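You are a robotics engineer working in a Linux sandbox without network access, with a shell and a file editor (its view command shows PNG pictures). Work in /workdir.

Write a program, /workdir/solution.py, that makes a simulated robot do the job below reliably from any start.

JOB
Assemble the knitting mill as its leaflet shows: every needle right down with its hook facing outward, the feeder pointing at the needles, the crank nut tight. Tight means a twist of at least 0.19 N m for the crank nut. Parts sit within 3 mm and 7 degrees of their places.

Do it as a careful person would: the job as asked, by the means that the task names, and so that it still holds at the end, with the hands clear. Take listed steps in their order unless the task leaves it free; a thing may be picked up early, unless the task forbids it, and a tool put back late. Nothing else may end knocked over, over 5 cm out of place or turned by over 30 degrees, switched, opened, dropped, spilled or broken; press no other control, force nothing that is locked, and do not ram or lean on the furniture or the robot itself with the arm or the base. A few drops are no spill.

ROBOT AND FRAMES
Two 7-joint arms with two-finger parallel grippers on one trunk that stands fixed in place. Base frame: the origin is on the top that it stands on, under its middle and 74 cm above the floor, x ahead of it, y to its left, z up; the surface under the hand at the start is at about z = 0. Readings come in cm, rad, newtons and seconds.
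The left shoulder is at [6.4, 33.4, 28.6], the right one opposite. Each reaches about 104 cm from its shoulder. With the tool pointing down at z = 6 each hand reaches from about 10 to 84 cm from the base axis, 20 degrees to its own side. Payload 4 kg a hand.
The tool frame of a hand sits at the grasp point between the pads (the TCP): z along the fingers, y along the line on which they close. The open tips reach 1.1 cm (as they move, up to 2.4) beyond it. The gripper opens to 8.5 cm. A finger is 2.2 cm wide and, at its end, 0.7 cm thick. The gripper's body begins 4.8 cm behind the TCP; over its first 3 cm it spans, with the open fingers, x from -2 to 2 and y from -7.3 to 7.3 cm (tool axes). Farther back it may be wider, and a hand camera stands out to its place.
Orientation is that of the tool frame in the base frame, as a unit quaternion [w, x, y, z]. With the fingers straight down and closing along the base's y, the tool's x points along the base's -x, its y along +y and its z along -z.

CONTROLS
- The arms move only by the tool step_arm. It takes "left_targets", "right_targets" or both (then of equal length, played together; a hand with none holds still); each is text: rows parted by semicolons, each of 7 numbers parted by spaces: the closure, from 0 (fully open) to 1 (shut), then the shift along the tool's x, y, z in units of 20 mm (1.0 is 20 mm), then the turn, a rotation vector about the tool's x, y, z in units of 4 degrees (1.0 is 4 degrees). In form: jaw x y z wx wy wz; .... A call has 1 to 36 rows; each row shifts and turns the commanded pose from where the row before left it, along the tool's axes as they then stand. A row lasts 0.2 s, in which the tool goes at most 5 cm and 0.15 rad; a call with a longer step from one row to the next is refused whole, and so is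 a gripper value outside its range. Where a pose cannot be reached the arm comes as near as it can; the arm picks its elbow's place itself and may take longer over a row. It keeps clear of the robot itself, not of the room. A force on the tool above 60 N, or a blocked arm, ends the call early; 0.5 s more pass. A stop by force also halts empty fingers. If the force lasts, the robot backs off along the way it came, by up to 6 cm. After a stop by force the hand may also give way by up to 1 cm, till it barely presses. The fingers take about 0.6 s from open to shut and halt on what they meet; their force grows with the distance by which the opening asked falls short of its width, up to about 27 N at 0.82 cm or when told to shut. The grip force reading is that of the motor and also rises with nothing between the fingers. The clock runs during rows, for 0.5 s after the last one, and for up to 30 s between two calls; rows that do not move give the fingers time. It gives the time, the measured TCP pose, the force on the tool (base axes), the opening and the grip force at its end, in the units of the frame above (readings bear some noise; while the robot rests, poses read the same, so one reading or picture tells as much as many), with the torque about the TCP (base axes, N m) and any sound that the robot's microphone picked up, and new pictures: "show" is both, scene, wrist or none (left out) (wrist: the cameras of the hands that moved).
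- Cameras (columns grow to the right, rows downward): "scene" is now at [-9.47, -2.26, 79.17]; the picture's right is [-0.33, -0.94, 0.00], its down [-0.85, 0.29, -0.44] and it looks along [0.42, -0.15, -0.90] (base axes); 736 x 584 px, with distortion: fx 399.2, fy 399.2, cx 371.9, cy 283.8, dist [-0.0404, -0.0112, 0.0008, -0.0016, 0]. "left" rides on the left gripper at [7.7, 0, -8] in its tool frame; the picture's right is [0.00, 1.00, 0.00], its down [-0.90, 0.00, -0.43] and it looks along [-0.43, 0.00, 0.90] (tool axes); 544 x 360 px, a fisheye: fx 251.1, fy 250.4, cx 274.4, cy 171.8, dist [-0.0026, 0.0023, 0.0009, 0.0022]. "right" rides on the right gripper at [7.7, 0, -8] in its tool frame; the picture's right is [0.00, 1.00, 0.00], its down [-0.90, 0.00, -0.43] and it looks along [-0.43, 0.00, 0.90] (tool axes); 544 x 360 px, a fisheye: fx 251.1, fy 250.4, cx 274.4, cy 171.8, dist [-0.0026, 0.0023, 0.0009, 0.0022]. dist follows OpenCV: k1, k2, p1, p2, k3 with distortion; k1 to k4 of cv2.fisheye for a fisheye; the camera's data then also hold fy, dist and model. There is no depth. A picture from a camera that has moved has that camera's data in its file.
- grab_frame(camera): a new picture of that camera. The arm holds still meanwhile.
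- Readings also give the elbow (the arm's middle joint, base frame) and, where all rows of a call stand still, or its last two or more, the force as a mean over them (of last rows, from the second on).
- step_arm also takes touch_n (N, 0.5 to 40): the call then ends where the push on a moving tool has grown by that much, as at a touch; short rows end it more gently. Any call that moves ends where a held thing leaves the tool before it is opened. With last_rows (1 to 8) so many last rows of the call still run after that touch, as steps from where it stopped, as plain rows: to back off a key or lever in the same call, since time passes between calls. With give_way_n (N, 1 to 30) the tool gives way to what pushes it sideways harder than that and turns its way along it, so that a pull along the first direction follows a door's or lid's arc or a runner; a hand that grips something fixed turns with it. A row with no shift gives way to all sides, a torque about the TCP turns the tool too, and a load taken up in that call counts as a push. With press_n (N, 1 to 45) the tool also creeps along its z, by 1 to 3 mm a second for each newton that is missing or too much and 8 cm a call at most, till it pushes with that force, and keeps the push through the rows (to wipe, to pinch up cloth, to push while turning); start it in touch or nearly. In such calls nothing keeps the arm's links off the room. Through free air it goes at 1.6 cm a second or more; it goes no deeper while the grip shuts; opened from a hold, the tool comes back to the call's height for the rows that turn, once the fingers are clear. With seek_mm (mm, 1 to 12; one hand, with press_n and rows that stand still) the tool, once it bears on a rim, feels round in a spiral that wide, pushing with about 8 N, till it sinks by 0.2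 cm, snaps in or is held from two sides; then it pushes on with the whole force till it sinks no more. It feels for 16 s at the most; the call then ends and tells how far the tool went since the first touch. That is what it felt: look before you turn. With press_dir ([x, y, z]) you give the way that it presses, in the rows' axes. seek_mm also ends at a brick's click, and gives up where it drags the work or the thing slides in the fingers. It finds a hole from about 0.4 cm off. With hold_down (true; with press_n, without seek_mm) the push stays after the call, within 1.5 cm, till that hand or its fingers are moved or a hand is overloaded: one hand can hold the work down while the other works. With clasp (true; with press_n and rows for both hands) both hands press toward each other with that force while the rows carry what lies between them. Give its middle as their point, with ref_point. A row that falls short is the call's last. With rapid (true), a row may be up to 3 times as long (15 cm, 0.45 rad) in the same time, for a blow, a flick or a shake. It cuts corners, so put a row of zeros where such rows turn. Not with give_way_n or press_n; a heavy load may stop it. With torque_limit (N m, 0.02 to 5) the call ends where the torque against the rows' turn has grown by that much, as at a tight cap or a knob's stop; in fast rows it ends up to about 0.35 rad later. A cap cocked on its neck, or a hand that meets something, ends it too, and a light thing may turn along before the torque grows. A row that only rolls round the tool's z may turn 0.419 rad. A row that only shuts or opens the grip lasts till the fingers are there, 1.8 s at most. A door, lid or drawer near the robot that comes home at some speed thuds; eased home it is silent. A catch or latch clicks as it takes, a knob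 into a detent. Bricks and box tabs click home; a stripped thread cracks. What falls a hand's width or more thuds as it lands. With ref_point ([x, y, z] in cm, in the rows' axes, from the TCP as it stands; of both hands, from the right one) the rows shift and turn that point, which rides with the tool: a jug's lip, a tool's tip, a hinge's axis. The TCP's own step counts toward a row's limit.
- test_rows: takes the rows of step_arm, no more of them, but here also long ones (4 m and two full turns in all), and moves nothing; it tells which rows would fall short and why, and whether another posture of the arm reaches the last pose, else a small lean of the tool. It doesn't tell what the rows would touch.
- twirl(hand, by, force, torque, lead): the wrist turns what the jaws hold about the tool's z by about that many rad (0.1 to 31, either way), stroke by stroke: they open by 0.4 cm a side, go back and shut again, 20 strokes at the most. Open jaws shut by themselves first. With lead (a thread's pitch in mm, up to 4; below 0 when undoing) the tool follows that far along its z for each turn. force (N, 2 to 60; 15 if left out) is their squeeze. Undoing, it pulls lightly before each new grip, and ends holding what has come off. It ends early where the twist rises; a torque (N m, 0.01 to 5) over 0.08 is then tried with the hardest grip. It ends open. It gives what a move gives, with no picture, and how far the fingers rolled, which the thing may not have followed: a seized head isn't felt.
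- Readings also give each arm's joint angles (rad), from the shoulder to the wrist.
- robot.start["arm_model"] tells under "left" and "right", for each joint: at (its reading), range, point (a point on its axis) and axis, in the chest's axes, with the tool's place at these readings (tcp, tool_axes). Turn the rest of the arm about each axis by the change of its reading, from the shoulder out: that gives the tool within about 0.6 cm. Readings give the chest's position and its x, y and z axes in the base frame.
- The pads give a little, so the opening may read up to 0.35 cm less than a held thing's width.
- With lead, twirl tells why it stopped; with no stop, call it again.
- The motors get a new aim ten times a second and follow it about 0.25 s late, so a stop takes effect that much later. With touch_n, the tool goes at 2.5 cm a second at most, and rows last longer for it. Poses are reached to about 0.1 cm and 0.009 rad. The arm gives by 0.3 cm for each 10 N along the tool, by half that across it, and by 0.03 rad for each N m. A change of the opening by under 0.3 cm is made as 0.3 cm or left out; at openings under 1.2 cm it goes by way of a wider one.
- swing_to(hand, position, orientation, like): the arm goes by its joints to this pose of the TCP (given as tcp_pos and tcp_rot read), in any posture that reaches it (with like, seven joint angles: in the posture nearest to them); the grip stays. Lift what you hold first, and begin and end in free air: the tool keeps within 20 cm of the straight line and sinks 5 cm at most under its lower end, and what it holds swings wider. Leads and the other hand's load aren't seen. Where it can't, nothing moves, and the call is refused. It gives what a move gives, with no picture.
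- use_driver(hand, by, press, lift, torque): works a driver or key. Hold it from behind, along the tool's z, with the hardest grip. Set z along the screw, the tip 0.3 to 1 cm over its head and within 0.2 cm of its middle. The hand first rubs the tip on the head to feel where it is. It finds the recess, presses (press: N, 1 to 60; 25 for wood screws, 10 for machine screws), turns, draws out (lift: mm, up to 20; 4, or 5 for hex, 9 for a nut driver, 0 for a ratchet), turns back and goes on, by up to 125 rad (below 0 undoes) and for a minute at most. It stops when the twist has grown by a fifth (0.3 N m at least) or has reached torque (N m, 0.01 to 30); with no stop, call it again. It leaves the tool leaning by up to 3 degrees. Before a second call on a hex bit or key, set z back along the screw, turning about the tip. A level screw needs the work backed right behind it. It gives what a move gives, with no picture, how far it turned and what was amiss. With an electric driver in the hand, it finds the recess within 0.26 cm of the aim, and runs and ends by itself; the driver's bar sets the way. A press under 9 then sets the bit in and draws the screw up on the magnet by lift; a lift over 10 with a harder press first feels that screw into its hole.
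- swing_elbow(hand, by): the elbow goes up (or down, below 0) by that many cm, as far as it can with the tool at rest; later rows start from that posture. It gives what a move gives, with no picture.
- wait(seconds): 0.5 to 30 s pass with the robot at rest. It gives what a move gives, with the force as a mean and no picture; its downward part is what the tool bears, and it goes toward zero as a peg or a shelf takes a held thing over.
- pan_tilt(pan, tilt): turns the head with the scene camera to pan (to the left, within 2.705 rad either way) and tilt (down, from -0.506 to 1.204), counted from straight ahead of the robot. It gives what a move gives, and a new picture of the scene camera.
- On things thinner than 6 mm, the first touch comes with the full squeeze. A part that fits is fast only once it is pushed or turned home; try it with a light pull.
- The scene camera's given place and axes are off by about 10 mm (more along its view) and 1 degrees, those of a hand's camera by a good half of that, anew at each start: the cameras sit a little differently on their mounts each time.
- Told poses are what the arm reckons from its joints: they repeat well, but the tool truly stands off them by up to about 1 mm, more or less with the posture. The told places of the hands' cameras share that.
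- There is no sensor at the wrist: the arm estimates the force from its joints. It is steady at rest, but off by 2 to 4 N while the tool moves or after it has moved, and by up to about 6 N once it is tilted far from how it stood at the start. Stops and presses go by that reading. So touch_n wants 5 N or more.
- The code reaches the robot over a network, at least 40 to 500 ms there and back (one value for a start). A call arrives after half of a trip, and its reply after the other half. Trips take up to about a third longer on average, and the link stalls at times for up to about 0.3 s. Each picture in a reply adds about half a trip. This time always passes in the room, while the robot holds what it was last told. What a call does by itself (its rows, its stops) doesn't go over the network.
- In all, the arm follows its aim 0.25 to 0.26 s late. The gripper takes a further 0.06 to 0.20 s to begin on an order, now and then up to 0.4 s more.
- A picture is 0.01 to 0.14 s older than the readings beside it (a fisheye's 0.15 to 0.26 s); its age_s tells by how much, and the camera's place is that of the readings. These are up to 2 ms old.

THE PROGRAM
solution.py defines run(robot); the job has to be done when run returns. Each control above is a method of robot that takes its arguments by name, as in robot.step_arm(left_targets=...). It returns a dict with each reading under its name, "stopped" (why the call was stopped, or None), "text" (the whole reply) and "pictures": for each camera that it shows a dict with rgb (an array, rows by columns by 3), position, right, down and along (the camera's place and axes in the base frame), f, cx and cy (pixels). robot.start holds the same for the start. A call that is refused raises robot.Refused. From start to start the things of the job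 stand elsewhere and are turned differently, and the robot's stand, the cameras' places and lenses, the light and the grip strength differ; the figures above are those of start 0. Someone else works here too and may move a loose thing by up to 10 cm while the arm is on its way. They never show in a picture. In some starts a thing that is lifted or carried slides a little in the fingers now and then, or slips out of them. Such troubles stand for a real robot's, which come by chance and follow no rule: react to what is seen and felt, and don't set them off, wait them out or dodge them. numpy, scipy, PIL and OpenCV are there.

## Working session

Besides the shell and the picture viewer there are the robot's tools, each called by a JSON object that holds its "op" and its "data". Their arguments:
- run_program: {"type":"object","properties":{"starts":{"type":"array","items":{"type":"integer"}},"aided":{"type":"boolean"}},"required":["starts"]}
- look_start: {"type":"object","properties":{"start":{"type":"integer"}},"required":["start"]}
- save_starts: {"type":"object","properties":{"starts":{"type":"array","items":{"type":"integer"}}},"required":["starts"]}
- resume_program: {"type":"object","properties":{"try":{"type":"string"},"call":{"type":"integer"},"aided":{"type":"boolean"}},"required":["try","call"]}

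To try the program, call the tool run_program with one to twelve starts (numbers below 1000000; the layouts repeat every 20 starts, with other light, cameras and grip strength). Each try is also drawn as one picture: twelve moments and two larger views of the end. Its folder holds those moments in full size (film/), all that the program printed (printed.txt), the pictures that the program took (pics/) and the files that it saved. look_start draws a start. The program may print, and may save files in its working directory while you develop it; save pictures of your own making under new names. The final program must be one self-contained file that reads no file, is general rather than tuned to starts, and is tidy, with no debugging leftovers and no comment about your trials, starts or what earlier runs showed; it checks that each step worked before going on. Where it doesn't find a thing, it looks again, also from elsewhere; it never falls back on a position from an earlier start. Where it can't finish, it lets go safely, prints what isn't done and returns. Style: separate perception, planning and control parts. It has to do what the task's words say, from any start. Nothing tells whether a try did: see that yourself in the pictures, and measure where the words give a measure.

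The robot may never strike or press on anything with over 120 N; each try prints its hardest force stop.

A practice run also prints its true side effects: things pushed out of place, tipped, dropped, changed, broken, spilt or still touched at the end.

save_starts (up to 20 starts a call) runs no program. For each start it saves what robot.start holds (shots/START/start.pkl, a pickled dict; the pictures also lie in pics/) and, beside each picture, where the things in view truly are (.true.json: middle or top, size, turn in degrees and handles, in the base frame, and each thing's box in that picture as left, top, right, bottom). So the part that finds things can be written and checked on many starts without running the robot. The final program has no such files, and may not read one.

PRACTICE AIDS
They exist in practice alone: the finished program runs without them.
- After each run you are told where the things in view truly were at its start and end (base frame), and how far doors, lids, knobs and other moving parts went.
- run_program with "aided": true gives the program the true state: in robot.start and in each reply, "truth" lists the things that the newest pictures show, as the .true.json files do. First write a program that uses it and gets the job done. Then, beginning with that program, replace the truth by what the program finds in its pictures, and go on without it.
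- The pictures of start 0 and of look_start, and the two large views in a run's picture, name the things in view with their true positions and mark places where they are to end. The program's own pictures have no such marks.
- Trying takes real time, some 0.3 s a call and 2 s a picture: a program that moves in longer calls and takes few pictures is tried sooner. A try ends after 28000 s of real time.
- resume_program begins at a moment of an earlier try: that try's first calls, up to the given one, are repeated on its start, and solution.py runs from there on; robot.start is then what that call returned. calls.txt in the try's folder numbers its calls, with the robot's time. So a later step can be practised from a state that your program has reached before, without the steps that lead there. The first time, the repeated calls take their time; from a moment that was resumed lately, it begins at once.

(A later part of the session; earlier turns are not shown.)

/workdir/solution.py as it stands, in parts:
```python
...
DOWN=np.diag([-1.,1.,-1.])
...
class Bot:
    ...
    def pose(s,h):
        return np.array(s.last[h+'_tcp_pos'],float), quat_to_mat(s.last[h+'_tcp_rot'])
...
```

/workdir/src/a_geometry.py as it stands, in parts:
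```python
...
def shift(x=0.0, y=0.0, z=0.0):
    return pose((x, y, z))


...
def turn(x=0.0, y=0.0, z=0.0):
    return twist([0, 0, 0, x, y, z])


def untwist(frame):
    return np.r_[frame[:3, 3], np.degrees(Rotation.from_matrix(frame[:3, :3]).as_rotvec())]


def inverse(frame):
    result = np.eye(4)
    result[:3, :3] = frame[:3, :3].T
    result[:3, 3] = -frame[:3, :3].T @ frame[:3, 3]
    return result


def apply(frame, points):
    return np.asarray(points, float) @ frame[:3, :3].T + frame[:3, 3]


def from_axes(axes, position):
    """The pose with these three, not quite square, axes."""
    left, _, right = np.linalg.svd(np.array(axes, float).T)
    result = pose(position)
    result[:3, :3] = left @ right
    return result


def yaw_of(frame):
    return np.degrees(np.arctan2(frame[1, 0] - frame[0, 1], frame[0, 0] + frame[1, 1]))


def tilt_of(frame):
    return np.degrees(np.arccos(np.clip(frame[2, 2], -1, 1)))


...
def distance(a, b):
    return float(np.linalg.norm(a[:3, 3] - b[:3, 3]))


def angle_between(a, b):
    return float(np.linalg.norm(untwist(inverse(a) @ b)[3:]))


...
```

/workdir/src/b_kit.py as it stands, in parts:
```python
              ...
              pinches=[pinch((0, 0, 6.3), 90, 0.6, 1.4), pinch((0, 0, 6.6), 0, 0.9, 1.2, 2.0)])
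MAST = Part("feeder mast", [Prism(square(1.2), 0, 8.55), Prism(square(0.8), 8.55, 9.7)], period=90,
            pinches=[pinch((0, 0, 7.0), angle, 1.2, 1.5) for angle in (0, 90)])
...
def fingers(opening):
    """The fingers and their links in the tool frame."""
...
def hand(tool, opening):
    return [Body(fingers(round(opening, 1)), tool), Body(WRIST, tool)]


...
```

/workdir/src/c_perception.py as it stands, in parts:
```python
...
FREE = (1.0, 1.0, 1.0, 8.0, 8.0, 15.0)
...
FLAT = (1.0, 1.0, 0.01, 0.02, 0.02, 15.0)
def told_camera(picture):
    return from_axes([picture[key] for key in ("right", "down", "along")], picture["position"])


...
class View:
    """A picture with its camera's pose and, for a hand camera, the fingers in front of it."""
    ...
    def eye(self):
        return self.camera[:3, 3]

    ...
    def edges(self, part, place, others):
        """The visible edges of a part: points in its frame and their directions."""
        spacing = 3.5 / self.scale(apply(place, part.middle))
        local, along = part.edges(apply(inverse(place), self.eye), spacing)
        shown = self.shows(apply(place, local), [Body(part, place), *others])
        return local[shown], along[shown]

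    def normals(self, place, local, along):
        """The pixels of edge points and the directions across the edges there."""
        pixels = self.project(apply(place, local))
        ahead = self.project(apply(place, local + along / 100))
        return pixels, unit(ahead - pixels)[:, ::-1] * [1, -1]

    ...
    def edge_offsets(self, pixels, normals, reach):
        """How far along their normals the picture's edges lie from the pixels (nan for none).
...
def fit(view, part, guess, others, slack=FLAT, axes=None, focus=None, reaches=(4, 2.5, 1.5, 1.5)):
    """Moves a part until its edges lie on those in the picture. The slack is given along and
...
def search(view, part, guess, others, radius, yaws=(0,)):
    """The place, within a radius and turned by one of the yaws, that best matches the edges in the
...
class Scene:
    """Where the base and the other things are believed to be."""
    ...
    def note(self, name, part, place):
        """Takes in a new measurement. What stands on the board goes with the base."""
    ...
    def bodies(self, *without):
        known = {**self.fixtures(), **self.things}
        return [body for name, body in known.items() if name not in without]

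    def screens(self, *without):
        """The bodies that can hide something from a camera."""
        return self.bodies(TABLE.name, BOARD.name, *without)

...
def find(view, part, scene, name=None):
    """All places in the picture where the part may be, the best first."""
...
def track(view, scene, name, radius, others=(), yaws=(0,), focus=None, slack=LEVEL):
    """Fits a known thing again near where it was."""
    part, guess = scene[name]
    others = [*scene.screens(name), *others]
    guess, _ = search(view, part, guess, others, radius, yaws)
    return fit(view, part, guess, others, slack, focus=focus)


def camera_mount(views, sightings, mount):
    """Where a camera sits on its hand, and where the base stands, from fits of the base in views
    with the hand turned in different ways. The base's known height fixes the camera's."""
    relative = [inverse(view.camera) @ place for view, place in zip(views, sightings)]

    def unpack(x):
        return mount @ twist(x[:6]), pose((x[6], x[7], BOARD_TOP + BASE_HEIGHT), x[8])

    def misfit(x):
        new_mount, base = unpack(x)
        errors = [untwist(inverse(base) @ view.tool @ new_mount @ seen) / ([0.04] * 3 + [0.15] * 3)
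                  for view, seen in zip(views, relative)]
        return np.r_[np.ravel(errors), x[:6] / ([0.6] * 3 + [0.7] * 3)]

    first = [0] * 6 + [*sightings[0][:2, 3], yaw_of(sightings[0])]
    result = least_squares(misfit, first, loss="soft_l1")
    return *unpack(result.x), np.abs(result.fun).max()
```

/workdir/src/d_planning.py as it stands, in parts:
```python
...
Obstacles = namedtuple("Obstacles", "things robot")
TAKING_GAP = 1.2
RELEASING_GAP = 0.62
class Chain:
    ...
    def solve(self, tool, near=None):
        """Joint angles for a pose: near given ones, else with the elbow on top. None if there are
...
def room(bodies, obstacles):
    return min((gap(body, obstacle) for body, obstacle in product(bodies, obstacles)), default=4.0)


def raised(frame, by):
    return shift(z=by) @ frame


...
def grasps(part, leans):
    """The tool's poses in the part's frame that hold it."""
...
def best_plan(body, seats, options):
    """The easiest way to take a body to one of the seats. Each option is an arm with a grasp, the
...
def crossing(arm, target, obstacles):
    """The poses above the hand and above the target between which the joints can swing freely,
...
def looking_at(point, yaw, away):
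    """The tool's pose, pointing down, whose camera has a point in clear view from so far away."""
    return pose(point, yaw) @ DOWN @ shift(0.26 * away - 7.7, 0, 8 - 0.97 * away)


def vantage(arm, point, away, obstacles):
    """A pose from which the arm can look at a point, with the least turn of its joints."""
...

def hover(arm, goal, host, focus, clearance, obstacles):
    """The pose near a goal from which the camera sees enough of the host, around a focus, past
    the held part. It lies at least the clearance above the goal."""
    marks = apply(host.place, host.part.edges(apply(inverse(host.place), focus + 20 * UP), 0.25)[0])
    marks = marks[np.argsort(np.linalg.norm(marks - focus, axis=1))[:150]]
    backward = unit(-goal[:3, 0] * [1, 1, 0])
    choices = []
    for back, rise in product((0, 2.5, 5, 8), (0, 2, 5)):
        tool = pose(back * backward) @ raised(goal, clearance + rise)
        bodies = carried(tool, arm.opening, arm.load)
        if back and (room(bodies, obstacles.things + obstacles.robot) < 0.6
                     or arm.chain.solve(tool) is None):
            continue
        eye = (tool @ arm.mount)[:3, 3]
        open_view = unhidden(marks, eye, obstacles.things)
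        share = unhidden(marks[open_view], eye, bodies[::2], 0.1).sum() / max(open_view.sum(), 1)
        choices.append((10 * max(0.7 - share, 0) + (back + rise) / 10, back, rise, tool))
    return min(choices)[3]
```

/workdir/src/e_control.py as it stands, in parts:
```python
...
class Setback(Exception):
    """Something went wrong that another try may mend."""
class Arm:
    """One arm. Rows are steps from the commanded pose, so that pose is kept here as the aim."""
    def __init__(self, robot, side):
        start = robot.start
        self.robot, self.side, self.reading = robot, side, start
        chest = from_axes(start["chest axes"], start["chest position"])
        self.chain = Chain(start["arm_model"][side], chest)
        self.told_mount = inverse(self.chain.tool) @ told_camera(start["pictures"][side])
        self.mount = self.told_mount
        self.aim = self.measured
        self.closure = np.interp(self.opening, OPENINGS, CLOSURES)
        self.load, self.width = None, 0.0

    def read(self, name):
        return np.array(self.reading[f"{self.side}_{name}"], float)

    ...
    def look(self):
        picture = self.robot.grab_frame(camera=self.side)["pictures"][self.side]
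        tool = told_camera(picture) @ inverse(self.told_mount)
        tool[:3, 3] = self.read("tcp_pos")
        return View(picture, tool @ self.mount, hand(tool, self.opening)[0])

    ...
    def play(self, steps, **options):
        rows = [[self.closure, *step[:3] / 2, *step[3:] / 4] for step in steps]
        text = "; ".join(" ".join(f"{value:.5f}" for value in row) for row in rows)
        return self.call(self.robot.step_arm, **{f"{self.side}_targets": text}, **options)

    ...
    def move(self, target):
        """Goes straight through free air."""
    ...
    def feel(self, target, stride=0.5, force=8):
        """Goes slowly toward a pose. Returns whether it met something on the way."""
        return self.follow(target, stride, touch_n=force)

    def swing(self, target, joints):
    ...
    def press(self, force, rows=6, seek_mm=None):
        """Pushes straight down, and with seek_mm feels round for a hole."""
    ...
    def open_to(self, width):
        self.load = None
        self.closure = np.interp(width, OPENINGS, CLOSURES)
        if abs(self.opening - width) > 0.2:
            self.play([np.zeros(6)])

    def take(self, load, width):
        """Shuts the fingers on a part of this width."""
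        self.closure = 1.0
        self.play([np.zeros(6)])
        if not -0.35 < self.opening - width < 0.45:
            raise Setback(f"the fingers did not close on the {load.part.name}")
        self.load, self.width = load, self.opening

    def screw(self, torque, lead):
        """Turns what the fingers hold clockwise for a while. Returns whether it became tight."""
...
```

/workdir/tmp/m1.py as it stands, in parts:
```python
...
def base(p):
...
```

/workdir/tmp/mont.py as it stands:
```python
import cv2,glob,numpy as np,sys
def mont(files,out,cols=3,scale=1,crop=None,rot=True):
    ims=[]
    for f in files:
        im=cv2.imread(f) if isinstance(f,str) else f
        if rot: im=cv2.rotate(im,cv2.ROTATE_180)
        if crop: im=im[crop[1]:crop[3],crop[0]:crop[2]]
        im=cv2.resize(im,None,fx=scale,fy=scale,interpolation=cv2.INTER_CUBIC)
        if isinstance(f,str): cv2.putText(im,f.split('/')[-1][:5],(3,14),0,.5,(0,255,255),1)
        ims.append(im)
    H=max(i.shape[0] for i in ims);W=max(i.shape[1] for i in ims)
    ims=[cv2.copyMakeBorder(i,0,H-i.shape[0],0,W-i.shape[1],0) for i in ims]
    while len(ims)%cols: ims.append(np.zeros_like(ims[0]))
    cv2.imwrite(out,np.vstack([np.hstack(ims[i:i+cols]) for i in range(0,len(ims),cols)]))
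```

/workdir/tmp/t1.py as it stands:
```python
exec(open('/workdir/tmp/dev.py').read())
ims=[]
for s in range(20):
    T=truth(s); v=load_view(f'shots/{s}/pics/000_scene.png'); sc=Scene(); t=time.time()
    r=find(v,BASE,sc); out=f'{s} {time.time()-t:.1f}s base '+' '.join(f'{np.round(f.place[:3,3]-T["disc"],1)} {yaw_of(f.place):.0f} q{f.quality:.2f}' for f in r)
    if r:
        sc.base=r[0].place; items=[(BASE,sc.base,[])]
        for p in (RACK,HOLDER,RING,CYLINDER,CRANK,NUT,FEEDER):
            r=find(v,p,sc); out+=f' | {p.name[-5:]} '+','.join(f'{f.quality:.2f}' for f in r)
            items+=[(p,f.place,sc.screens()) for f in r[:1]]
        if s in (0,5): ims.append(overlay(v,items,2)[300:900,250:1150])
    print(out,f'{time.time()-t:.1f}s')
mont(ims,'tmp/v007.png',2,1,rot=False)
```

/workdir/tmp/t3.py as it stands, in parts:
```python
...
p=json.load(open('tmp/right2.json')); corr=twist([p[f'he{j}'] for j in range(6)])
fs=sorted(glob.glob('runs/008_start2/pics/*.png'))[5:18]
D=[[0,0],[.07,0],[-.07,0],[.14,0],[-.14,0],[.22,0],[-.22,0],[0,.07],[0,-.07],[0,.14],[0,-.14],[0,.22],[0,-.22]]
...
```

View /workdir/start0/pics/000_scene.png

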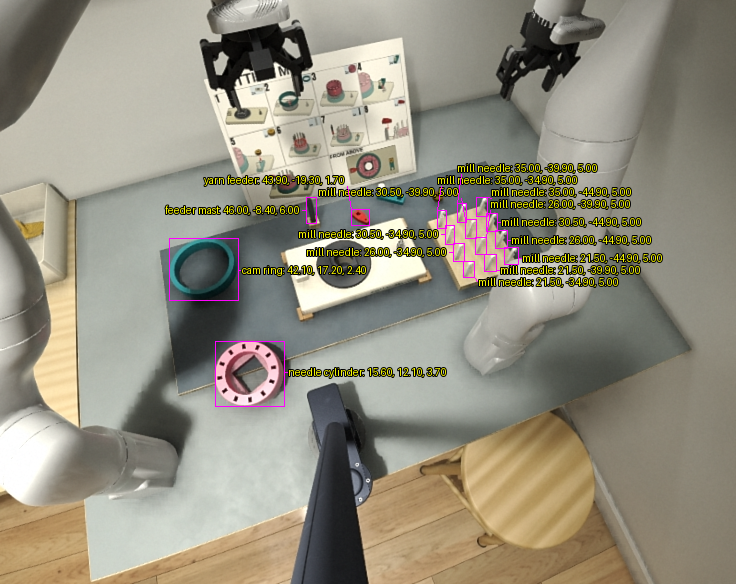

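```bash
cd /workdir && cp solution.py tmp/exp_solution_009.py && python - <<'E'
import re
p='src/c_perception.py'; s=open(p).read()
s=s.replace('''def camera_mount(views''','''def held(view, load, contact):
    """Fits the part between the fingers. It may have slid down the pads or pivoted on them."""
    axes = view.tool @ contact
    spin = 1.0 if load.part.period > 90 or load.part is MAST else 5.0
    choices = []
    for slide, pivot in product((0, 0.25, 0.5, 0.8, 1.1, 1.4), (0, -5, 5)):
        guess = shift(z=-slide) @ axes @ turn(y=pivot) @ inverse(contact) @ load.place
        found = fit(view, load.part, guess, [], (0.08, 0.05, 0.15, 0.7, 2.0, spin), axes)
        choices.append((found.quality - 0.04 * slide - 0.008 * abs(pivot), found))
    return max(choices, key=lambda choice: choice[0])[1]


def camera_mount(views''')
open(p,'w').write(s)
p='src/e_control.py'; s=open(p).read()
s=s.replace('''        self.load, self.width = None, 0.0
''','''        self.load, self.contact, self.width = None, None, 0.0
''')
s=s.replace('''    def take(self, load, width):
        """Shuts the fingers on a part of this width."""
        self.closure = 1.0
        self.play([np.zeros(6)])
        if not -0.35 < self.opening - width < 0.45:
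            raise Setback(f"the fingers did not close on the {load.part.name}")
        self.load, self.width = load, self.opening
''','''    def take(self, part, grasp):
        """Shuts the fingers on a part. The load and the pads' contact are kept in the tool frame."""
        self.closure = 1.0
        self.play([np.zeros(6)])
        if not -0.35 < self.opening - grasp.width < 0.45:
            raise Setback(f"the fingers did not close on the {part.name}")
        self.load, self.width = Body(part, inverse(grasp.tool)), self.opening
        self.contact = inverse(grasp.tool) @ grasp.contact
''')
open(p,'w').write(s)
E
cat > src/f_cell.py <<'E'
class Cell:
    """Both arms in the room: one works while the other waits beside the board."""

    def __init__(self, robot):
        self.robot, self.scene = robot, Scene()
        self.arms = [Arm(robot, side) for side in ("left", "right")]

    def other(self, arm):
        return self.arms[arm is self.arms[0]]

    def berth(self, arm):
        side = 1 if arm.side == "left" else -1
        return pose(apply(self.scene.base, (2, 39 * side, 28)), 90 * side) @ DOWN

    def obstacles(self, arm, *without, parked=False):
        other = self.other(arm)
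        joints = other.chain.solve(self.berth(other)) if parked else other.joints
        return Obstacles([*self.scene.bodies(*without), Body(BOUNDS, self.scene.base)],
                         [Body(TRUNK, np.eye(4)), *other.chain.bodies(joints, other.opening)])

    def travel(self, arm, target):
        """Goes up, across and down to a pose."""
        route = crossing(arm, target, self.obstacles(arm))
        if route is None:
            raise Setback(f"the {arm.side} arm has no free way")
        start, end, joints = route
        arm.move(start)
        if distance(start, end) > 10 or np.abs(joints - arm.joints).max() > 0.4:
            arm.swing(end, joints)
        if end[2, 3] - target[2, 3] > 1:
            arm.move(raised(target, min(end[2, 3] - target[2, 3], 5)))
            if arm.feel(target):
                raise Setback(f"the {arm.side} hand met something on its way down")
        arm.move(target)

    def park(self, arm):
        if distance(arm.aim, self.berth(arm)) > 3:
            self.travel(arm, self.berth(arm))

    def engage(self, arm):
        self.park(self.other(arm))

    def look_at(self, arm, point, away):
        tool = vantage(arm, point, away, self.obstacles(arm))
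        if tool is None:
            raise Setback(f"the {arm.side} arm cannot get a view")
        self.travel(arm, tool)
        return arm.look()


E
cat > src/g_task.py <<'E'
# ======================================================================================
# The job
# ======================================================================================

# Seats are given in the host's frame. The entry is how far above its seat a part meets its guide.
Step = namedtuple("Step", "part host seats entry")
NEEDLES = [f"needle {number}" for number in range(1, 13)]
LOOSE = (RACK, CYLINDER, RING, CRANK, FEEDER, NUT, MAST_IN_HOLDER)
LEANS = (0, -10, 10, -20, 20, -30, 30)
NUT_TORQUE = 0.3


def turned(position, step):
    return [pose(position, yaw) for yaw in range(0, 360, step)]


STEPS = [Step(RING, BASE, turned((0, 0, 0), 30), 0.4),
         Step(CYLINDER, BASE, turned((0, 0, 0.6), 90), 1.8),
         Step(CRANK, BASE, [pose((*SHAFT, 0.85), 180)], 2.55),
         Step(NUT, BASE, turned((*SHAFT, 2.05), 30), 1.35),
         *[Step(NEEDLE, CYLINDER, SLOTS, 3.5)] * len(SLOTS),
         Step(MAST, BASE, turned((*SOCKET, 0), 90), 1.8),
         Step(FEEDER, MAST, turned((0, 0, 8.55), 90), 1.15)]


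class Assembly(Cell):
    def __init__(self, robot):
        super().__init__(robot)
        self.fitted = {}

    # ---- finding things

    def find_base(self):
        picture = self.robot.start["pictures"]["scene"]
        for pan, tilt in ((0, 1.1), (0.4, 1.0), (-0.4, 1.0), (0, 0.8), (None, None)):
            found = find(View(picture, told_camera(picture)), BASE, self.scene)
            if found and found[0].quality > 0.55:
                self.scene.note(BASE.name, BASE, found[0].place)
                return
            if pan is not None:
                picture = self.robot.pan_tilt(pan=pan, tilt=tilt)["pictures"]["scene"]
        raise Setback("the mill's base is nowhere to be seen")

    def calibrate(self, arm):
        """Finds how the camera sits on the hand by looking at the base from three sides."""
        views, sightings = [], []
        for tool in circuit(arm, apply(self.scene.base, BASE.middle), 24, self.obstacles(arm)):
            self.travel(arm, tool)
            view = arm.look()
            guess, _ = search(view, BASE, self.scene.base, [], 2 if views else 4, (-3, 0, 3))
            for _ in range(2):
                found = fit(view, BASE, guess, [], FREE, reaches=(7, 4, 2.5, 1.5, 1.5))
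                guess = found.place
            if found.quality > 0.4:
                views.append(view)
                sightings.append(found.place)
                self.scene.base = pose(found.place[:3, 3], yaw_of(found.place))
        if len(views) < 3:
            raise Setback(f"the {arm.side} camera cannot make out the base")
        arm.mount, self.scene.base, misfit = camera_mount(views, sightings, arm.mount)
        if misfit > 5:
            raise Setback(f"the {arm.side} camera's views do not agree")

    def spot(self, view, parts):
        for part in parts:
            found = find(view, part, self.scene)
            if found and found[0].quality > 0.5:
                self.scene.note(part.name, part, found[0].place)

    def survey(self):
        self.find_base()
        self.scene.note(UNSEEN.name, UNSEEN, self.scene.base)
        views = []
        for arm, side in zip(self.arms[::-1], (-1, 1)):
            self.engage(arm)
            self.calibrate(arm)
            views.append(self.look_at(arm, apply(self.scene.base, (3, 17 * side, -3)), 38))
        del self.scene.things[UNSEEN.name]
        for view in views:
            self.spot(view, [part for part in LOOSE if part.name not in self.scene.things])
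        self.scene.note(MAST.name, MAST, self.scene[HOLDER.name].place)
        self.scene.note(HOLDER.name, HOLDER, self.scene[HOLDER.name].place)
        rack = self.scene[RACK.name].place
        for name, hole in zip(NEEDLES, RACK_HOLES):
            self.scene.note(name, NEEDLE, rack @ hole)

    # ---- one step

    def free_seats(self, step):
        host = self.scene[step.host.name].place
        if step.part is FEEDER:
            inward = self.scene.base[:3, 3] - host[:3, 3]
            return [max(step.seats, key=lambda seat: (host @ seat)[:3, 0] @ inward)]
        return [seat for seat in step.seats
                if not any(seat is taken for taken in self.fitted.values())]

    def next_name(self, step):
        """The needles nearest to a shoulder go first, while the cylinder is still open."""
        if step.part is not NEEDLE:
            return step.part.name
        return min((name for name in NEEDLES if name not in self.fitted),
                   key=lambda name: min(np.linalg.norm(self.scene[name].place[:2, 3]
                                                       - arm.chain.shoulder[:2]) for arm in self.arms))

    def plan(self, name, step):
        seats, host = self.free_seats(step), self.scene[step.host.name].place
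        options = []
        for arm in self.arms:
            obstacles = self.obstacles(arm, name, parked=True)
            change = 1.0 if distance(arm.aim, self.berth(arm)) < 3 else 0.0
            options += [(grasp.effort + change, arm, grasp, obstacles)
                        for grasp in grasps(step.part, (0,) if step.part is NUT else LEANS)]
        plan = best_plan(self.scene[name], [host @ seat for seat in seats], options)
        if plan is None:
            raise Setback(f"neither hand can take the {name} to its seat")
        return plan.arm, plan.grasp, seats[plan.seat]

    def measure_source(self, view, name):
        """Measures a part that is about to be taken. Returns how far it is from where it was."""
        part, before = self.scene[name]
        if part in (NEEDLE, MAST):
            guess, _ = search(view, part, before, self.scene.screens(name), 0.4)
            found = fit(view, part, guess, self.scene.screens(name), (0.3, 0.3, 0.02, 1, 1, 2), guess)
        else:
            found = track(view, self.scene, name, 1.0, yaws=(-6, -3, 0, 3, 6) if part.period else (0,))
            if found.quality < 0.5:
                found = max([found, *find(view, part, self.scene)], key=lambda f: f.quality)
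            found = max(found, fit(view, part, found.place, self.scene.screens(name), FREE),
                        key=lambda f: f.quality - 0.1 * (f is not found))
        if found.quality < 0.4:
            raise Setback(f"the {name} is not where it was")
        self.scene.note(name, part, found.place)
        return distance(before, found.place) + angle_between(before, found.place) / 15

    def fetch(self, name, step):
        for _ in range(4):
            arm, grasp, seat = self.plan(name, step)
            self.engage(arm)
            self.travel(arm, raised(self.scene[name].place @ grasp.tool, 6))
            arm.open_to(grasp.width + TAKING_GAP)
            if self.measure_source(arm.look(), name) < 1.0:
                break
        tool = self.scene[name].place @ grasp.tool
        arm.move(raised(tool, 4))
        if arm.feel(tool):
            raise Setback(f"the fingers met something beside the {name}")
        arm.take(step.part, grasp)
        del self.scene.things[name]
        arm.move(raised(tool, 4))
        return arm, seat

    def sight(self, arm, step, seat):
        """Measures the load and its host in one picture. Returns the tool's pose at the seat."""
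        view, host = arm.look(), step.host.name
        found = held(view, arm.load, arm.contact)
        if found.quality < 0.3:
            raise Setback(f"the {step.part.name} cannot be made out in the fingers")
        arm.load = Body(step.part, inverse(view.tool) @ found.place)
        focus = (self.scene[host].place @ seat)[:3, 3]
        measured = track(view, self.scene, host, 0.5, [Body(step.part, found.place)], focus=focus,
                         slack=FLAT)
        if measured.quality < 0.35:
            raise Setback(f"the {host} is not where it was")
        self.scene.note(host, step.host, measured.place)
        return self.goal(arm, step, seat)

    def goal(self, arm, step, seat):
        return self.scene[step.host.name].place @ seat @ inverse(arm.load.place)

    def insert(self, arm, step, seat):
        host = self.scene[step.host.name]
        focus = (host.place @ seat)[:3, 3] + step.entry * UP
        above = hover(arm, self.goal(arm, step, seat), host, focus, step.entry + 1.3,
                      self.obstacles(arm))
        self.travel(arm, above)
        for _ in range(5):
            goal = self.sight(arm, step, seat)
            arm.move(raised(goal, max(arm.aim[2, 3] - goal[2, 3], step.entry + 0.5)))
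            arm.feel(raised(goal, -0.5))
            arm.press(10)
            short = arm.aim[2, 3] - goal[2, 3]
            if short < (0.7 if step.part is NUT else 0.25):
                return
            arm.move(raised(goal, step.entry + 0.6))
        raise Setback(f"the {step.part.name} will not go in")

    def tighten(self, arm):
        for _ in range(5):
            if arm.screw(NUT_TORQUE, 1.0):
                return
        raise Setback("the crank nut does not become tight")

    def inspect(self, arm, name, step, seat):
        view, host = arm.look(), step.host.name
        place = self.scene[host].place @ seat
        found = fit(view, step.part, place, self.scene.screens(name), (0.1, 0.1, 0.5, 2, 2, 3), place)
        if found.quality < 0.35 or distance(found.place, place) > 0.3:
            raise Setback(f"the {name} does not sit in its place")

    def mount(self, step):
        name = self.next_name(step)
        arm, seat = self.fetch(name, step)
        self.insert(arm, step, seat)
        if step.part is NUT:
            self.tighten(arm)
        arm.open_to(arm.width + RELEASING_GAP)
        self.scene.note(name, step.part, self.scene[step.host.name].place @ seat)
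        arm.move(raised(arm.aim, 6))
        self.inspect(arm, name, step, seat)
        self.fitted[name] = seat

    def build(self):
        if not self.scene.things:
            self.survey()
        while len(self.fitted) < len(STEPS):
            self.mount(STEPS[len(self.fitted)])
        for arm in self.arms:
            self.park(arm)


def run(robot):
    Assembly(robot).build()
E
python - <<'E'
p='/workdir/src/d_planning.py'; s=open(p).read()
s=s.replace('''def hover(arm''','''def circuit(arm, point, away, obstacles):
    """Three poses, a quarter turn apart, from which the arm can look at a point."""
    stations = {}
    for yaw in range(0, 360, 30):
        tool = looking_at(point, yaw, away)
        joints = arm.chain.solve(tool)
        if joints is not None and room(hand(tool, arm.opening), obstacles.things + obstacles.robot) > 2:
            stations[yaw] = tool, joints
    choices = []
    for first, way in product(stations, (90, -90)):
        yaws = [(first + index * way) % 360 for index in range(3)]
        if all(yaw in stations for yaw in yaws):
            path = [arm.joints] + [stations[yaw][1] for yaw in yaws]
            choices.append((np.abs(np.diff(path, axis=0)).max(1).sum(), yaws))
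    return [stations[yaw][0] for yaw in min(choices)[1]] if choices else []


def hover(arm''')
open(p,'w').write(s)
E
cat > tmp/debug_addon.py <<'E'


# ---------------------------------------------------------------- development only
import pickle as _pk, base64 as _b64, time as _time, traceback as _tb
_RESUME = None
_STOP_AFTER = 99
_LOG = []; _FITS = []; _CK = {}
_S = {'call': 0, 'pic': 0, 'depth': 0, 'time': 0.0}
def _show(p): return '(%.2f %.2f %.2f y%.1f t%.1f)' % (*p[:3, 3], yaw_of(p), tilt_of(p))
def _v(v, n=2): return '[' + ' '.join(f'{x:.{n}f}' for x in v) + ']'
def _log(s): _LOG.append(f"{_S['call']:4d} {_S['time']:6.1f} {s}")
class _Proxy:
    def __init__(s, r): s._r = r; s.start = r.start; s.Refused = r.Refused
    def __getattr__(s, name):
        f = getattr(s._r, name)
        def g(**k):
            try: r = f(**k)
            except s._r.Refused as e:
                _S['call'] += 1; _log(f'   . {name} REFUSED {e}'); raise
            _S['call'] += 1; _S['time'] = r.get('time', _S['time'])
            side = k.get('hand') or k.get('camera') or ('left' if 'left_targets' in k else 'right')
            if name in ('grab_frame', 'pan_tilt'): _S['pic'] += 1; _log(f"   . pic {_S['pic']} {side}")
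            else:
                o = {a: b for a, b in k.items() if a in ('touch_n', 'press_n', 'seek_mm', 'by', 'torque')}
                snd = [l for l in r['text'].split('\n') if 'sound' in l.lower() or 'microphone' in l.lower() or 'rolled' in l]
                _log(f"   . {name[:5]} {side[0]} {o or ''} {_v(r[side+'_tcp_pos'])} F{_v(r[side+'_force'],0)} op{r[side+'_opening']} {(r['stopped'] or '')[:70]} {snd or ''}")
            return r
        return g
def _body(b): return (b.part.name if b.part is not MAST_IN_HOLDER else 'MIH', b.place)
_PARTS = {p.name: p for p in list(globals().values()) if isinstance(p, Part) and p is not MAST_IN_HOLDER}; _PARTS['MIH'] = MAST_IN_HOLDER
_View_init = View.__init__
def _vi(s, *a, **k): _View_init(s, *a, **k); s.index = _S['pic']
View.__init__ = _vi
_look = Arm.look
def _lk(s):
    v = _look(s); job = _S['job']
    _FITS.append(dict(kind='view', pic=v.index, call=_S['call'], side=s.side, camera=v.camera, tool=v.tool, opening=s.opening, base=job.scene.base,
                      things={n: _body(b) for n, b in job.scene.things.items()}, load=_body(s.load) if s.load else None, contact=s.contact))
    return v
Arm.look = _lk
def _wrap_fit(name):
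    f = globals()[name]
    def g(view, *a, **k):
        _S['depth'] += 1; t = _time.process_time()
        try: r = f(view, *a, **k)
        finally: _S['depth'] -= 1
        if _S['depth'] == 0:
            if name == 'track': part, guess = a[0][a[1]]
            elif name == 'held': part, guess = a[0].part, view.tool @ a[0].place
            elif name == 'fit': part, guess = a[0], a[1]
            else: part, guess = a[0], None
            for x in (r if isinstance(r, list) else [r]):
                d = ''
                if guess is not None:
                    ax = view.tool @ a[1] if name == 'held' else pose(guess[:3, 3])
                    d = 'd' + _v(untwist(inverse(ax) @ x.place @ inverse(guess) @ ax))
                _log(f' {name} p{view.index} {part.name} q{x.quality:.2f} n{x.count} {_show(x.place)} {d} {_time.process_time()-t:.1f}s')
                _FITS.append(dict(kind=name, pic=view.index, part=_body(Body(part, x.place))[0], place=x.place, guess=guess, q=x.quality))
            if isinstance(r, list) and not r: _log(f' {name} p{view.index} {part.name} none')
        return r
    globals()[name] = g
for _n in _WRAPPED if '_WRAPPED' in globals() else ('fit', 'track', 'held', 'find', 'find_fallen'):
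    if _n in globals(): _wrap_fit(_n)
_cm = camera_mount
def camera_mount(v, s, m):
    r = _cm(v, s, m); _log(f' mount d{_v(untwist(inverse(m) @ r[0]))} base {_show(r[1])} misfit {r[2]:.1f}'); return r
_plan = Assembly.plan
def _pl(s, name, step, *a, **k):
    t = _time.process_time(); r = _plan(s, name, step, *a, **k); tool = s.scene[name].place @ r[1].tool
    _log(f'plan {name} {r[0].side} w{r[1].width} lean{180-tilt_of(tool):.0f} at {_v(tool[:3,3],1)} cam{_v(tool[:2,0],1)} seat{yaw_of(r[2]):.0f} {_time.process_time()-t:.1f}s'); return r
Assembly.plan = _pl
_SB = Setback.__init__
def _sb(s, *a): _SB(s, *a); _log(f'SETBACK {a[0]}')
Setback.__init__ = _sb
def _state(job):
    seats = {n: [(i, j) for i, st in enumerate(STEPS) for j, x in enumerate(st.seats) if x is seat][0] for n, seat in job.fitted.items()}
    return dict(S={k: _S[k] for k in ('call', 'pic', 'time')}, base=job.scene.base, things={n: _body(b) for n, b in job.scene.things.items()}, fitted=seats,
                start=_S['start'], arms=[dict(mount=a.mount, aim=a.aim, closure=a.closure, width=a.width, contact=a.contact, load=_body(a.load) if a.load else None) for a in job.arms])
_mount = Assembly.mount
class _Stop(BaseException): pass
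def _mt(s, step):
    _CK[_S['call']] = _state(s); _log(f'== CHECKPOINT step {len(s.fitted)} {step.part.name}')
    if len(s.fitted) >= _STOP_AFTER: raise _Stop()
    return _mount(s, step)
Assembly.mount = _mt
_init = Assembly.__init__
def _in(s, robot):
    _S['job'] = s; now = robot.start
    if _RESUME:
        st = _pk.loads(_b64.b64decode(_RESUME)); robot.start = st['start']
    _S['start'] = {k: v for k, v in robot.start.items() if k != 'pictures'}
    _S['start']['pictures'] = {c: {k: v for k, v in p.items() if k != 'rgb'} for c, p in robot.start['pictures'].items()}
    _init(s, robot)
    if _RESUME:
        _S.update(st['S']); s.scene.base = st['base']; s.scene.things = {n: Body(_PARTS[p], x) for n, (p, x) in st['things'].items()}
        s.fitted = {n: STEPS[i].seats[j] for n, (i, j) in st['fitted'].items()}
        for a, d in zip(s.arms, st['arms']):
            a.__dict__.update(d); a.reading = now
            if a.load: a.load = Body(_PARTS[a.load[0]], a.load[1])
        s.survey = lambda: None
Assembly.__init__ = _in
_run = run
def run(robot):
    t = _time.time()
    try: _run(_Proxy(robot))
    except _Stop: pass
    except Exception: e = _tb.format_exc(); _log(e); print(e[-500:])
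    finally:
        _CK[_S['call']] = _state(_S['job'])
        _log(f'END wall {_time.time()-t:.0f}s cpu {_time.process_time():.0f}s')
        open('log.txt', 'w').write('\n'.join(_LOG) + '\n'); _pk.dump(dict(fits=_FITS, ck=_CK), open('debug.pkl', 'wb'))
        print(_LOG[-1], 'fitted', len(_S['job'].fitted), 'setbacks', sum('SETBACK' in l for l in _LOG))
E
cat > build.py <<'E'
"""build.py [final] [stop=N] [resume=RUN:CALL] [extra=file]"""
import sys,glob,pickle,base64
a=dict((x.split('=')+[1])[:2] for x in sys.argv[1:])
s=''.join(open(f).read() for f in sorted(glob.glob('/workdir/src/[a-z]_*.py')))
if 'final' not in a:
    d=open('/workdir/tmp/debug_addon.py').read()
    if 'stop' in a: d=d.replace('_STOP_AFTER = 99','_STOP_AFTER = '+a['stop'])
    if 'resume' in a:
        r,c=a['resume'].split(':'); f=glob.glob(f'/workdir/runs/{r}*/debug.pkl')[0]
        d=d.replace('_RESUME = None','_RESUME = '+repr(base64.b64encode(pickle.dumps(pickle.load(open(f,'rb'))['ck'][int(c)]))))
    if 'extra' in a: d+=open(a['extra']).read()
    s+=d
compile(s,'solution.py','exec'); open('/workdir/solution.py','w').write(s); print(len(s.splitlines()),'lines')
E
cat > tmp/dev.py <<'E'
import sys,glob,json,pickle,time
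sys.path.insert(0,'/workdir/tmp')
for _f in sorted(glob.glob('/workdir/src/[a-z]_*.py')): exec(compile(open(_f).read(),_f,'exec'))
from mont import mont
np.set_printoptions(precision=2,suppress=True,linewidth=160)
MOUNT=from_axes([[0,1,0],[-.9026,0,-.4305],[-.4305,0,.9026]],[7.7,0,-8])
PARTS={p.name:p for p in list(globals().values()) if isinstance(p,Part) and p is not MAST_IN_HOLDER}; PARTS['MIH']=MAST_IN_HOLDER
def load_pic(f):
    c=json.load(open(f.replace('.png','.json'))); c['rgb']=cv2.imread(f)[...,::-1]; return c
def load_view(f,corr=np.eye(4),opening=8.5):
    c=load_pic(f); cam=told_camera(c)
    return View(c,cam@corr,hand(cam@inverse(MOUNT),opening)[0] if c['model']=='fisheye' else None)
class Run:
    def __init__(s,r):
        s.dir=glob.glob(f'/workdir/runs/{r}*')[0]; d=pickle.load(open(s.dir+'/debug.pkl','rb')); s.fits,s.ck=d['fits'],d['ck']
        s.views={v['pic']:v for v in s.fits if v['kind']=='view'}
        s.files=sorted(f for f in glob.glob(s.dir+'/pics/*.png') if not f.split('/')[-1].startswith('000_'))
    def file(s,pic):
        v=s.views[pic]
        for f in s.files:
            if v['side'] in f.split('/')[-1]:
                c=json.load(open(f.replace('.png','.json')))
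                if abs(np.linalg.norm(np.array(c['position'])-v['tool'][:3,3])-11.1)<.4 and np.linalg.norm(np.array(c['position'])-(v['tool']@MOUNT)[:3,3])<.2:
                    yield f
    def view(s,pic):
        v=s.views[pic]; k=sorted(s.views).index(pic); hand_files=[f for f in s.files if 'scene' not in f.split('/')[-1]]
        f=hand_files[k-len(s.views)]
        return View(load_pic(f),v['camera'],hand(v['tool'],v['opening'])[0])
    def scene(s,pic):
        v=s.views[pic]; sc=Scene(); sc.base=v['base']; sc.things={n:Body(PARTS[p],x) for n,(p,x) in v['things'].items()}; return sc
    def load(s,pic):
        v=s.views[pic]; return Body(PARTS[v['load'][0]],v['load'][1]),v['contact']
    def draw(s,pic,zoom=2,box=None):
        view=s.view(pic); sc=s.scene(pic); last={}
        for f in s.fits:
            if f['kind']!='view' and f['pic']==pic: last[f['part']]=f
        items=[]
        for n,f in last.items():
            o=[b for b in sc.screens() if b.part is not UNSEEN and not (b.part.name==PARTS[n].name and distance(b.place,f['place'])<2)]+[Body(PARTS[m],g['place']) for m,g in last.items() if g['kind']=='held' and m!=n]
            items.append((PARTS[n],f['place'],[] if f['kind']=='held' else o))
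        im=overlay(view,items,zoom)
        if box: im=im[box[1]*zoom:box[3]*zoom,box[0]*zoom:box[2]*zoom].copy()
        cv2.putText(im,str(pic),(3,14),0,.5,(0,255,255),1); return im
def overlay(view,items,zoom=2,box=None):
    im=cv2.resize(np.ascontiguousarray(view.picture['rgb'][...,::-1]),None,fx=zoom,fy=zoom,interpolation=cv2.INTER_CUBIC); allp=[]
    for part,place,others in items:
        l,a=view.edges(part,place,others)
        if not len(l): continue
        p,n=view.normals(place,l,a); o=view.edge_offsets(p,n,1.5); allp.append(p)
        for u,e in zip(p,o): cv2.circle(im,tuple(np.round((u+.5)*zoom-.5).astype(int)),1,(0,255,0) if abs(e)<.7 else (0,0,255) if np.isfinite(e) else (255,0,255),-1)
    if box and allp:
        p=np.vstack(allp); c=(p.min(0)+p.max(0))/2*zoom
        im=cv2.getRectSubPix(im,(box,box),tuple(np.round(c)+.5))
    return im
def show(p): return '(%.2f %.2f %.2f yaw %.1f tilt %.1f)'%(*p[:3,3],yaw_of(p),tilt_of(p))
def truth(s):
    T={}
    for c in ('scene','left','right'):
        for t in json.load(open(f'/workdir/shots/{s}/pics/000_{c}.true.json'))['things']: T.setdefault(t['name'],t)
    m=T['feeder mast']['centre']; T['disc']=np.array([m[0]-13.9,m[1]-3,4.3]); return T
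E
python build.py && sed -i 's/v007/v010/' tmp/t1.py && python tmp/t1.py
```

```text
1440 linesTraceback (most recent call last):
  File "/workdir/tmp/t1.py", line 9, in <module>
    r=find(v,p,sc); out+=f' | {p.name[-5:]} '+','.join(f'{f.quality:.2f}' for f in r)
  File "/workdir/src/c_perception.py", line 286, in find
    for guess in guesses(view, part, scene, name)]
                 ~~~~~~~^^^^^^^^^^^^^^^^^^^^^^^^^
  File "/workdir/src/c_perception.py", line 256, in guesses
    mask = cv2.morphologyEx(view.mask(part.colour).astype(np.uint8), cv2.MORPH_CLOSE, np.ones((3, 3)))
                            ~~~~~~~~~^^^^^^^^^^^^^
  File "/workdir/src/c_perception.py", line 105, in mask
    first, last, least, greatest, darkest = COLOURS[colour]
                                            ~~~~~~~^^^^^^^^
KeyError: None
```

```bash
cd /workdir && sed -i 's/(RACK,HOLDER,/(RACK,MAST_IN_HOLDER,/' tmp/t1.py && python tmp/t1.py
```

```text
0 2.7s base [-0.5  1.3  0.8] -0 q0.81 |  rack 0.85,0.41 | older 0.66,0.50,0.46,0.44 |  ring 0.91 | inder 0.62 | crank 0.90 | k nut 0.86 | eeder 0.85 3.5s
1 2.3s base [-0.2  0.3  0.7] 0 q0.77 [ 86.6 -72.6   0. ] 36 q0.46 |  rack 0.94 | older 0.71,0.66,0.55 |  ring 0.99 | inder 0.90 | crank 0.89 | k nut 0.84,0.64 | eeder 1.00 3.2s
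2 1.5s base [ 2.2  1.3 -0.2] -0 q0.78 [ -3.6 -27.6   0.2] 89 q0.39 |  rack 0.87 | older 0.62,0.58,0.54,0.53,0.41 |  ring 0.97 | inder 0.94 | crank 0.87 | k nut 0.93 | eeder 0.90 2.2s
3 0.6s base [-1.6  1.7 -0.5] 0 q0.70 |  rack 0.97,0.39 | older 0.68,0.56,0.52 |  ring 0.93 | inder 0.91 | crank 0.83 | k nut 0.84 | eeder 0.81 1.3s
4 1.7s base [ 0.2 -0.2  0.5] 0 q0.80 |  rack 0.56 | older 0.69,0.60 |  ring 0.99 | inder 0.95 | crank 0.81 | k nut 0.84 | eeder 0.97 2.3s
5 0.7s base [-0.6  0.3  0.2] -2 q0.61 [123.2  69.2  -0.1] 107 q0.45 |  rack 0.96 | older 0.58,0.54 |  ring 0.97 | inder  | crank 0.74 | k nut 0.86 | eeder 0.97 1.5s
6 1.4s base [-1.1  0.2 -0.1] 1 q0.67 [53.  16.4 -0.1] 1 q0.48 [ 88.5 -68.3   0.1] 90 q0.40 |  rack 0.92,0.38 | older 0.74,0.58,0.58 |  ring 0.97 | inder 0.93 | crank 0.75 | k nut 0.87 | eeder 0.95 2.5s
7 1.3s base [ 1.3 -0.4  1. ] -0 q0.74 |  rack 0.87 | older 0.75,0.71,0.36 |  ring 0.96 | inder 0.86 | crank 0.90 | k nut 1.00 | eeder 0.92 2.0s
8 2.1s base [-0.5  0.3 -0. ] -0 q0.74 [59.9 19.7 -0.1] 3 q0.46 |  rack 0.91,0.88 | older 0.84,0.44 |  ring 0.98 | inder 0.94 | crank 0.84 | k nut 0.84 | eeder 0.95 3.0s
9 1.7s base [ 1.5 -1.7 -0.4] -1 q0.81 [-15.1 -38.1  -0.1] 179 q0.33 |  rack 0.82 | older 0.69,0.49 |  ring 0.91 | inder 0.69 | crank 0.89 | k nut 0.86 | eeder 0.96 2.3s
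10 1.6s base [-0.2  1.6 -0.7] -0 q0.71 |  rack 0.92,0.44 | older 0.67,0.62,0.62,0.53,0.51,0.50,0.48 |  ring 0.88 | inder 0.93 | crank 0.84 | k nut 0.88 | eeder 0.95 2.7s
11 1.7s base [1.1 0.4 0.1] 0 q0.78 [48.6 11.3 -0. ] -86 q0.46 [ 47.8 -24.9  -0.2] -107 q0.46 |  rack 0.89,0.40 | older 0.64,0.38,0.38 |  ring 0.94 | inder 0.96 | crank 0.84 | k nut 0.93 | eeder 0.63 2.2s
12 1.7s base [-0.  -0.5 -0.9] -1 q0.74 [54.6  6.2 -0. ] 176 q0.44 |  rack 0.94 | older 0.60,0.37,0.32 |  ring 0.94 | inder 0.55 | crank 0.86 | k nut 0.89 | eeder 0.95 2.4s
13 0.5s base [ 0.9 -0.9  0.8] -1 q0.72 |  rack 0.87 | older 0.62,0.62,0.42 |  ring 0.95 | inder 0.89 | crank 0.86 | k nut 0.94 | eeder 1.00 1.2s
14 1.6s base [-1.9 -0.1 -1.1] -0 q0.61 |  rack 0.61 | older 0.67,0.50 |  ring 0.83 | inder 0.94 | crank 0.71 | k nut 0.87,0.57 | eeder 0.96 2.3s
15 1.6s base [ 1.3  1.9 -0.9] 1 q0.76 |  rack 0.97 | older 0.52,0.47 |  ring 0.94 | inder 0.99 | crank 0.71 | k nut 0.89 | eeder 0.97 2.4s
16 2.6s base [ 0.6 -0.1 -0.5] -1 q0.78 [-17.2 -39.2  -0. ] 171 q0.34 [ -4.3 -23.5  -0. ] 89 q0.31 |  rack  | older 0.65,0.62,0.61,0.57,0.31,0.31 |  ring 0.97 | inder 0.91 | crank 0.67 | k nut 0.86 | eeder 0.93 3.4s
17 1.1s base [-0.9  0.5 -0.5] -1 q0.71 |  rack 0.92,0.44 | older 0.72,0.52,0.50 |  ring 0.99 | inder 0.92 | crank 0.90 | k nut 0.88 | eeder 1.00 2.1s
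18 1.3s base [-0.2 -0.1 -1. ] -0 q0.66 [45.1 -7.4  0.1] -95 q0.47 |  rack 0.91,0.53,0.48 | older 0.58,0.57,0.50 |  ring 0.96 | inder 0.91 | crank 0.88 | k nut 0.88 | eeder 0.95 2.0s
19 0.7s base [ 1.  -1.1 -1.3] -0 q0.76 |  rack 0.94 | older 0.82,0.74,0.56,0.52 |  ring 0.97 | inder 0.89 | crank 0.88 | k nut 0.93 | eeder 0.97 1.4s
```

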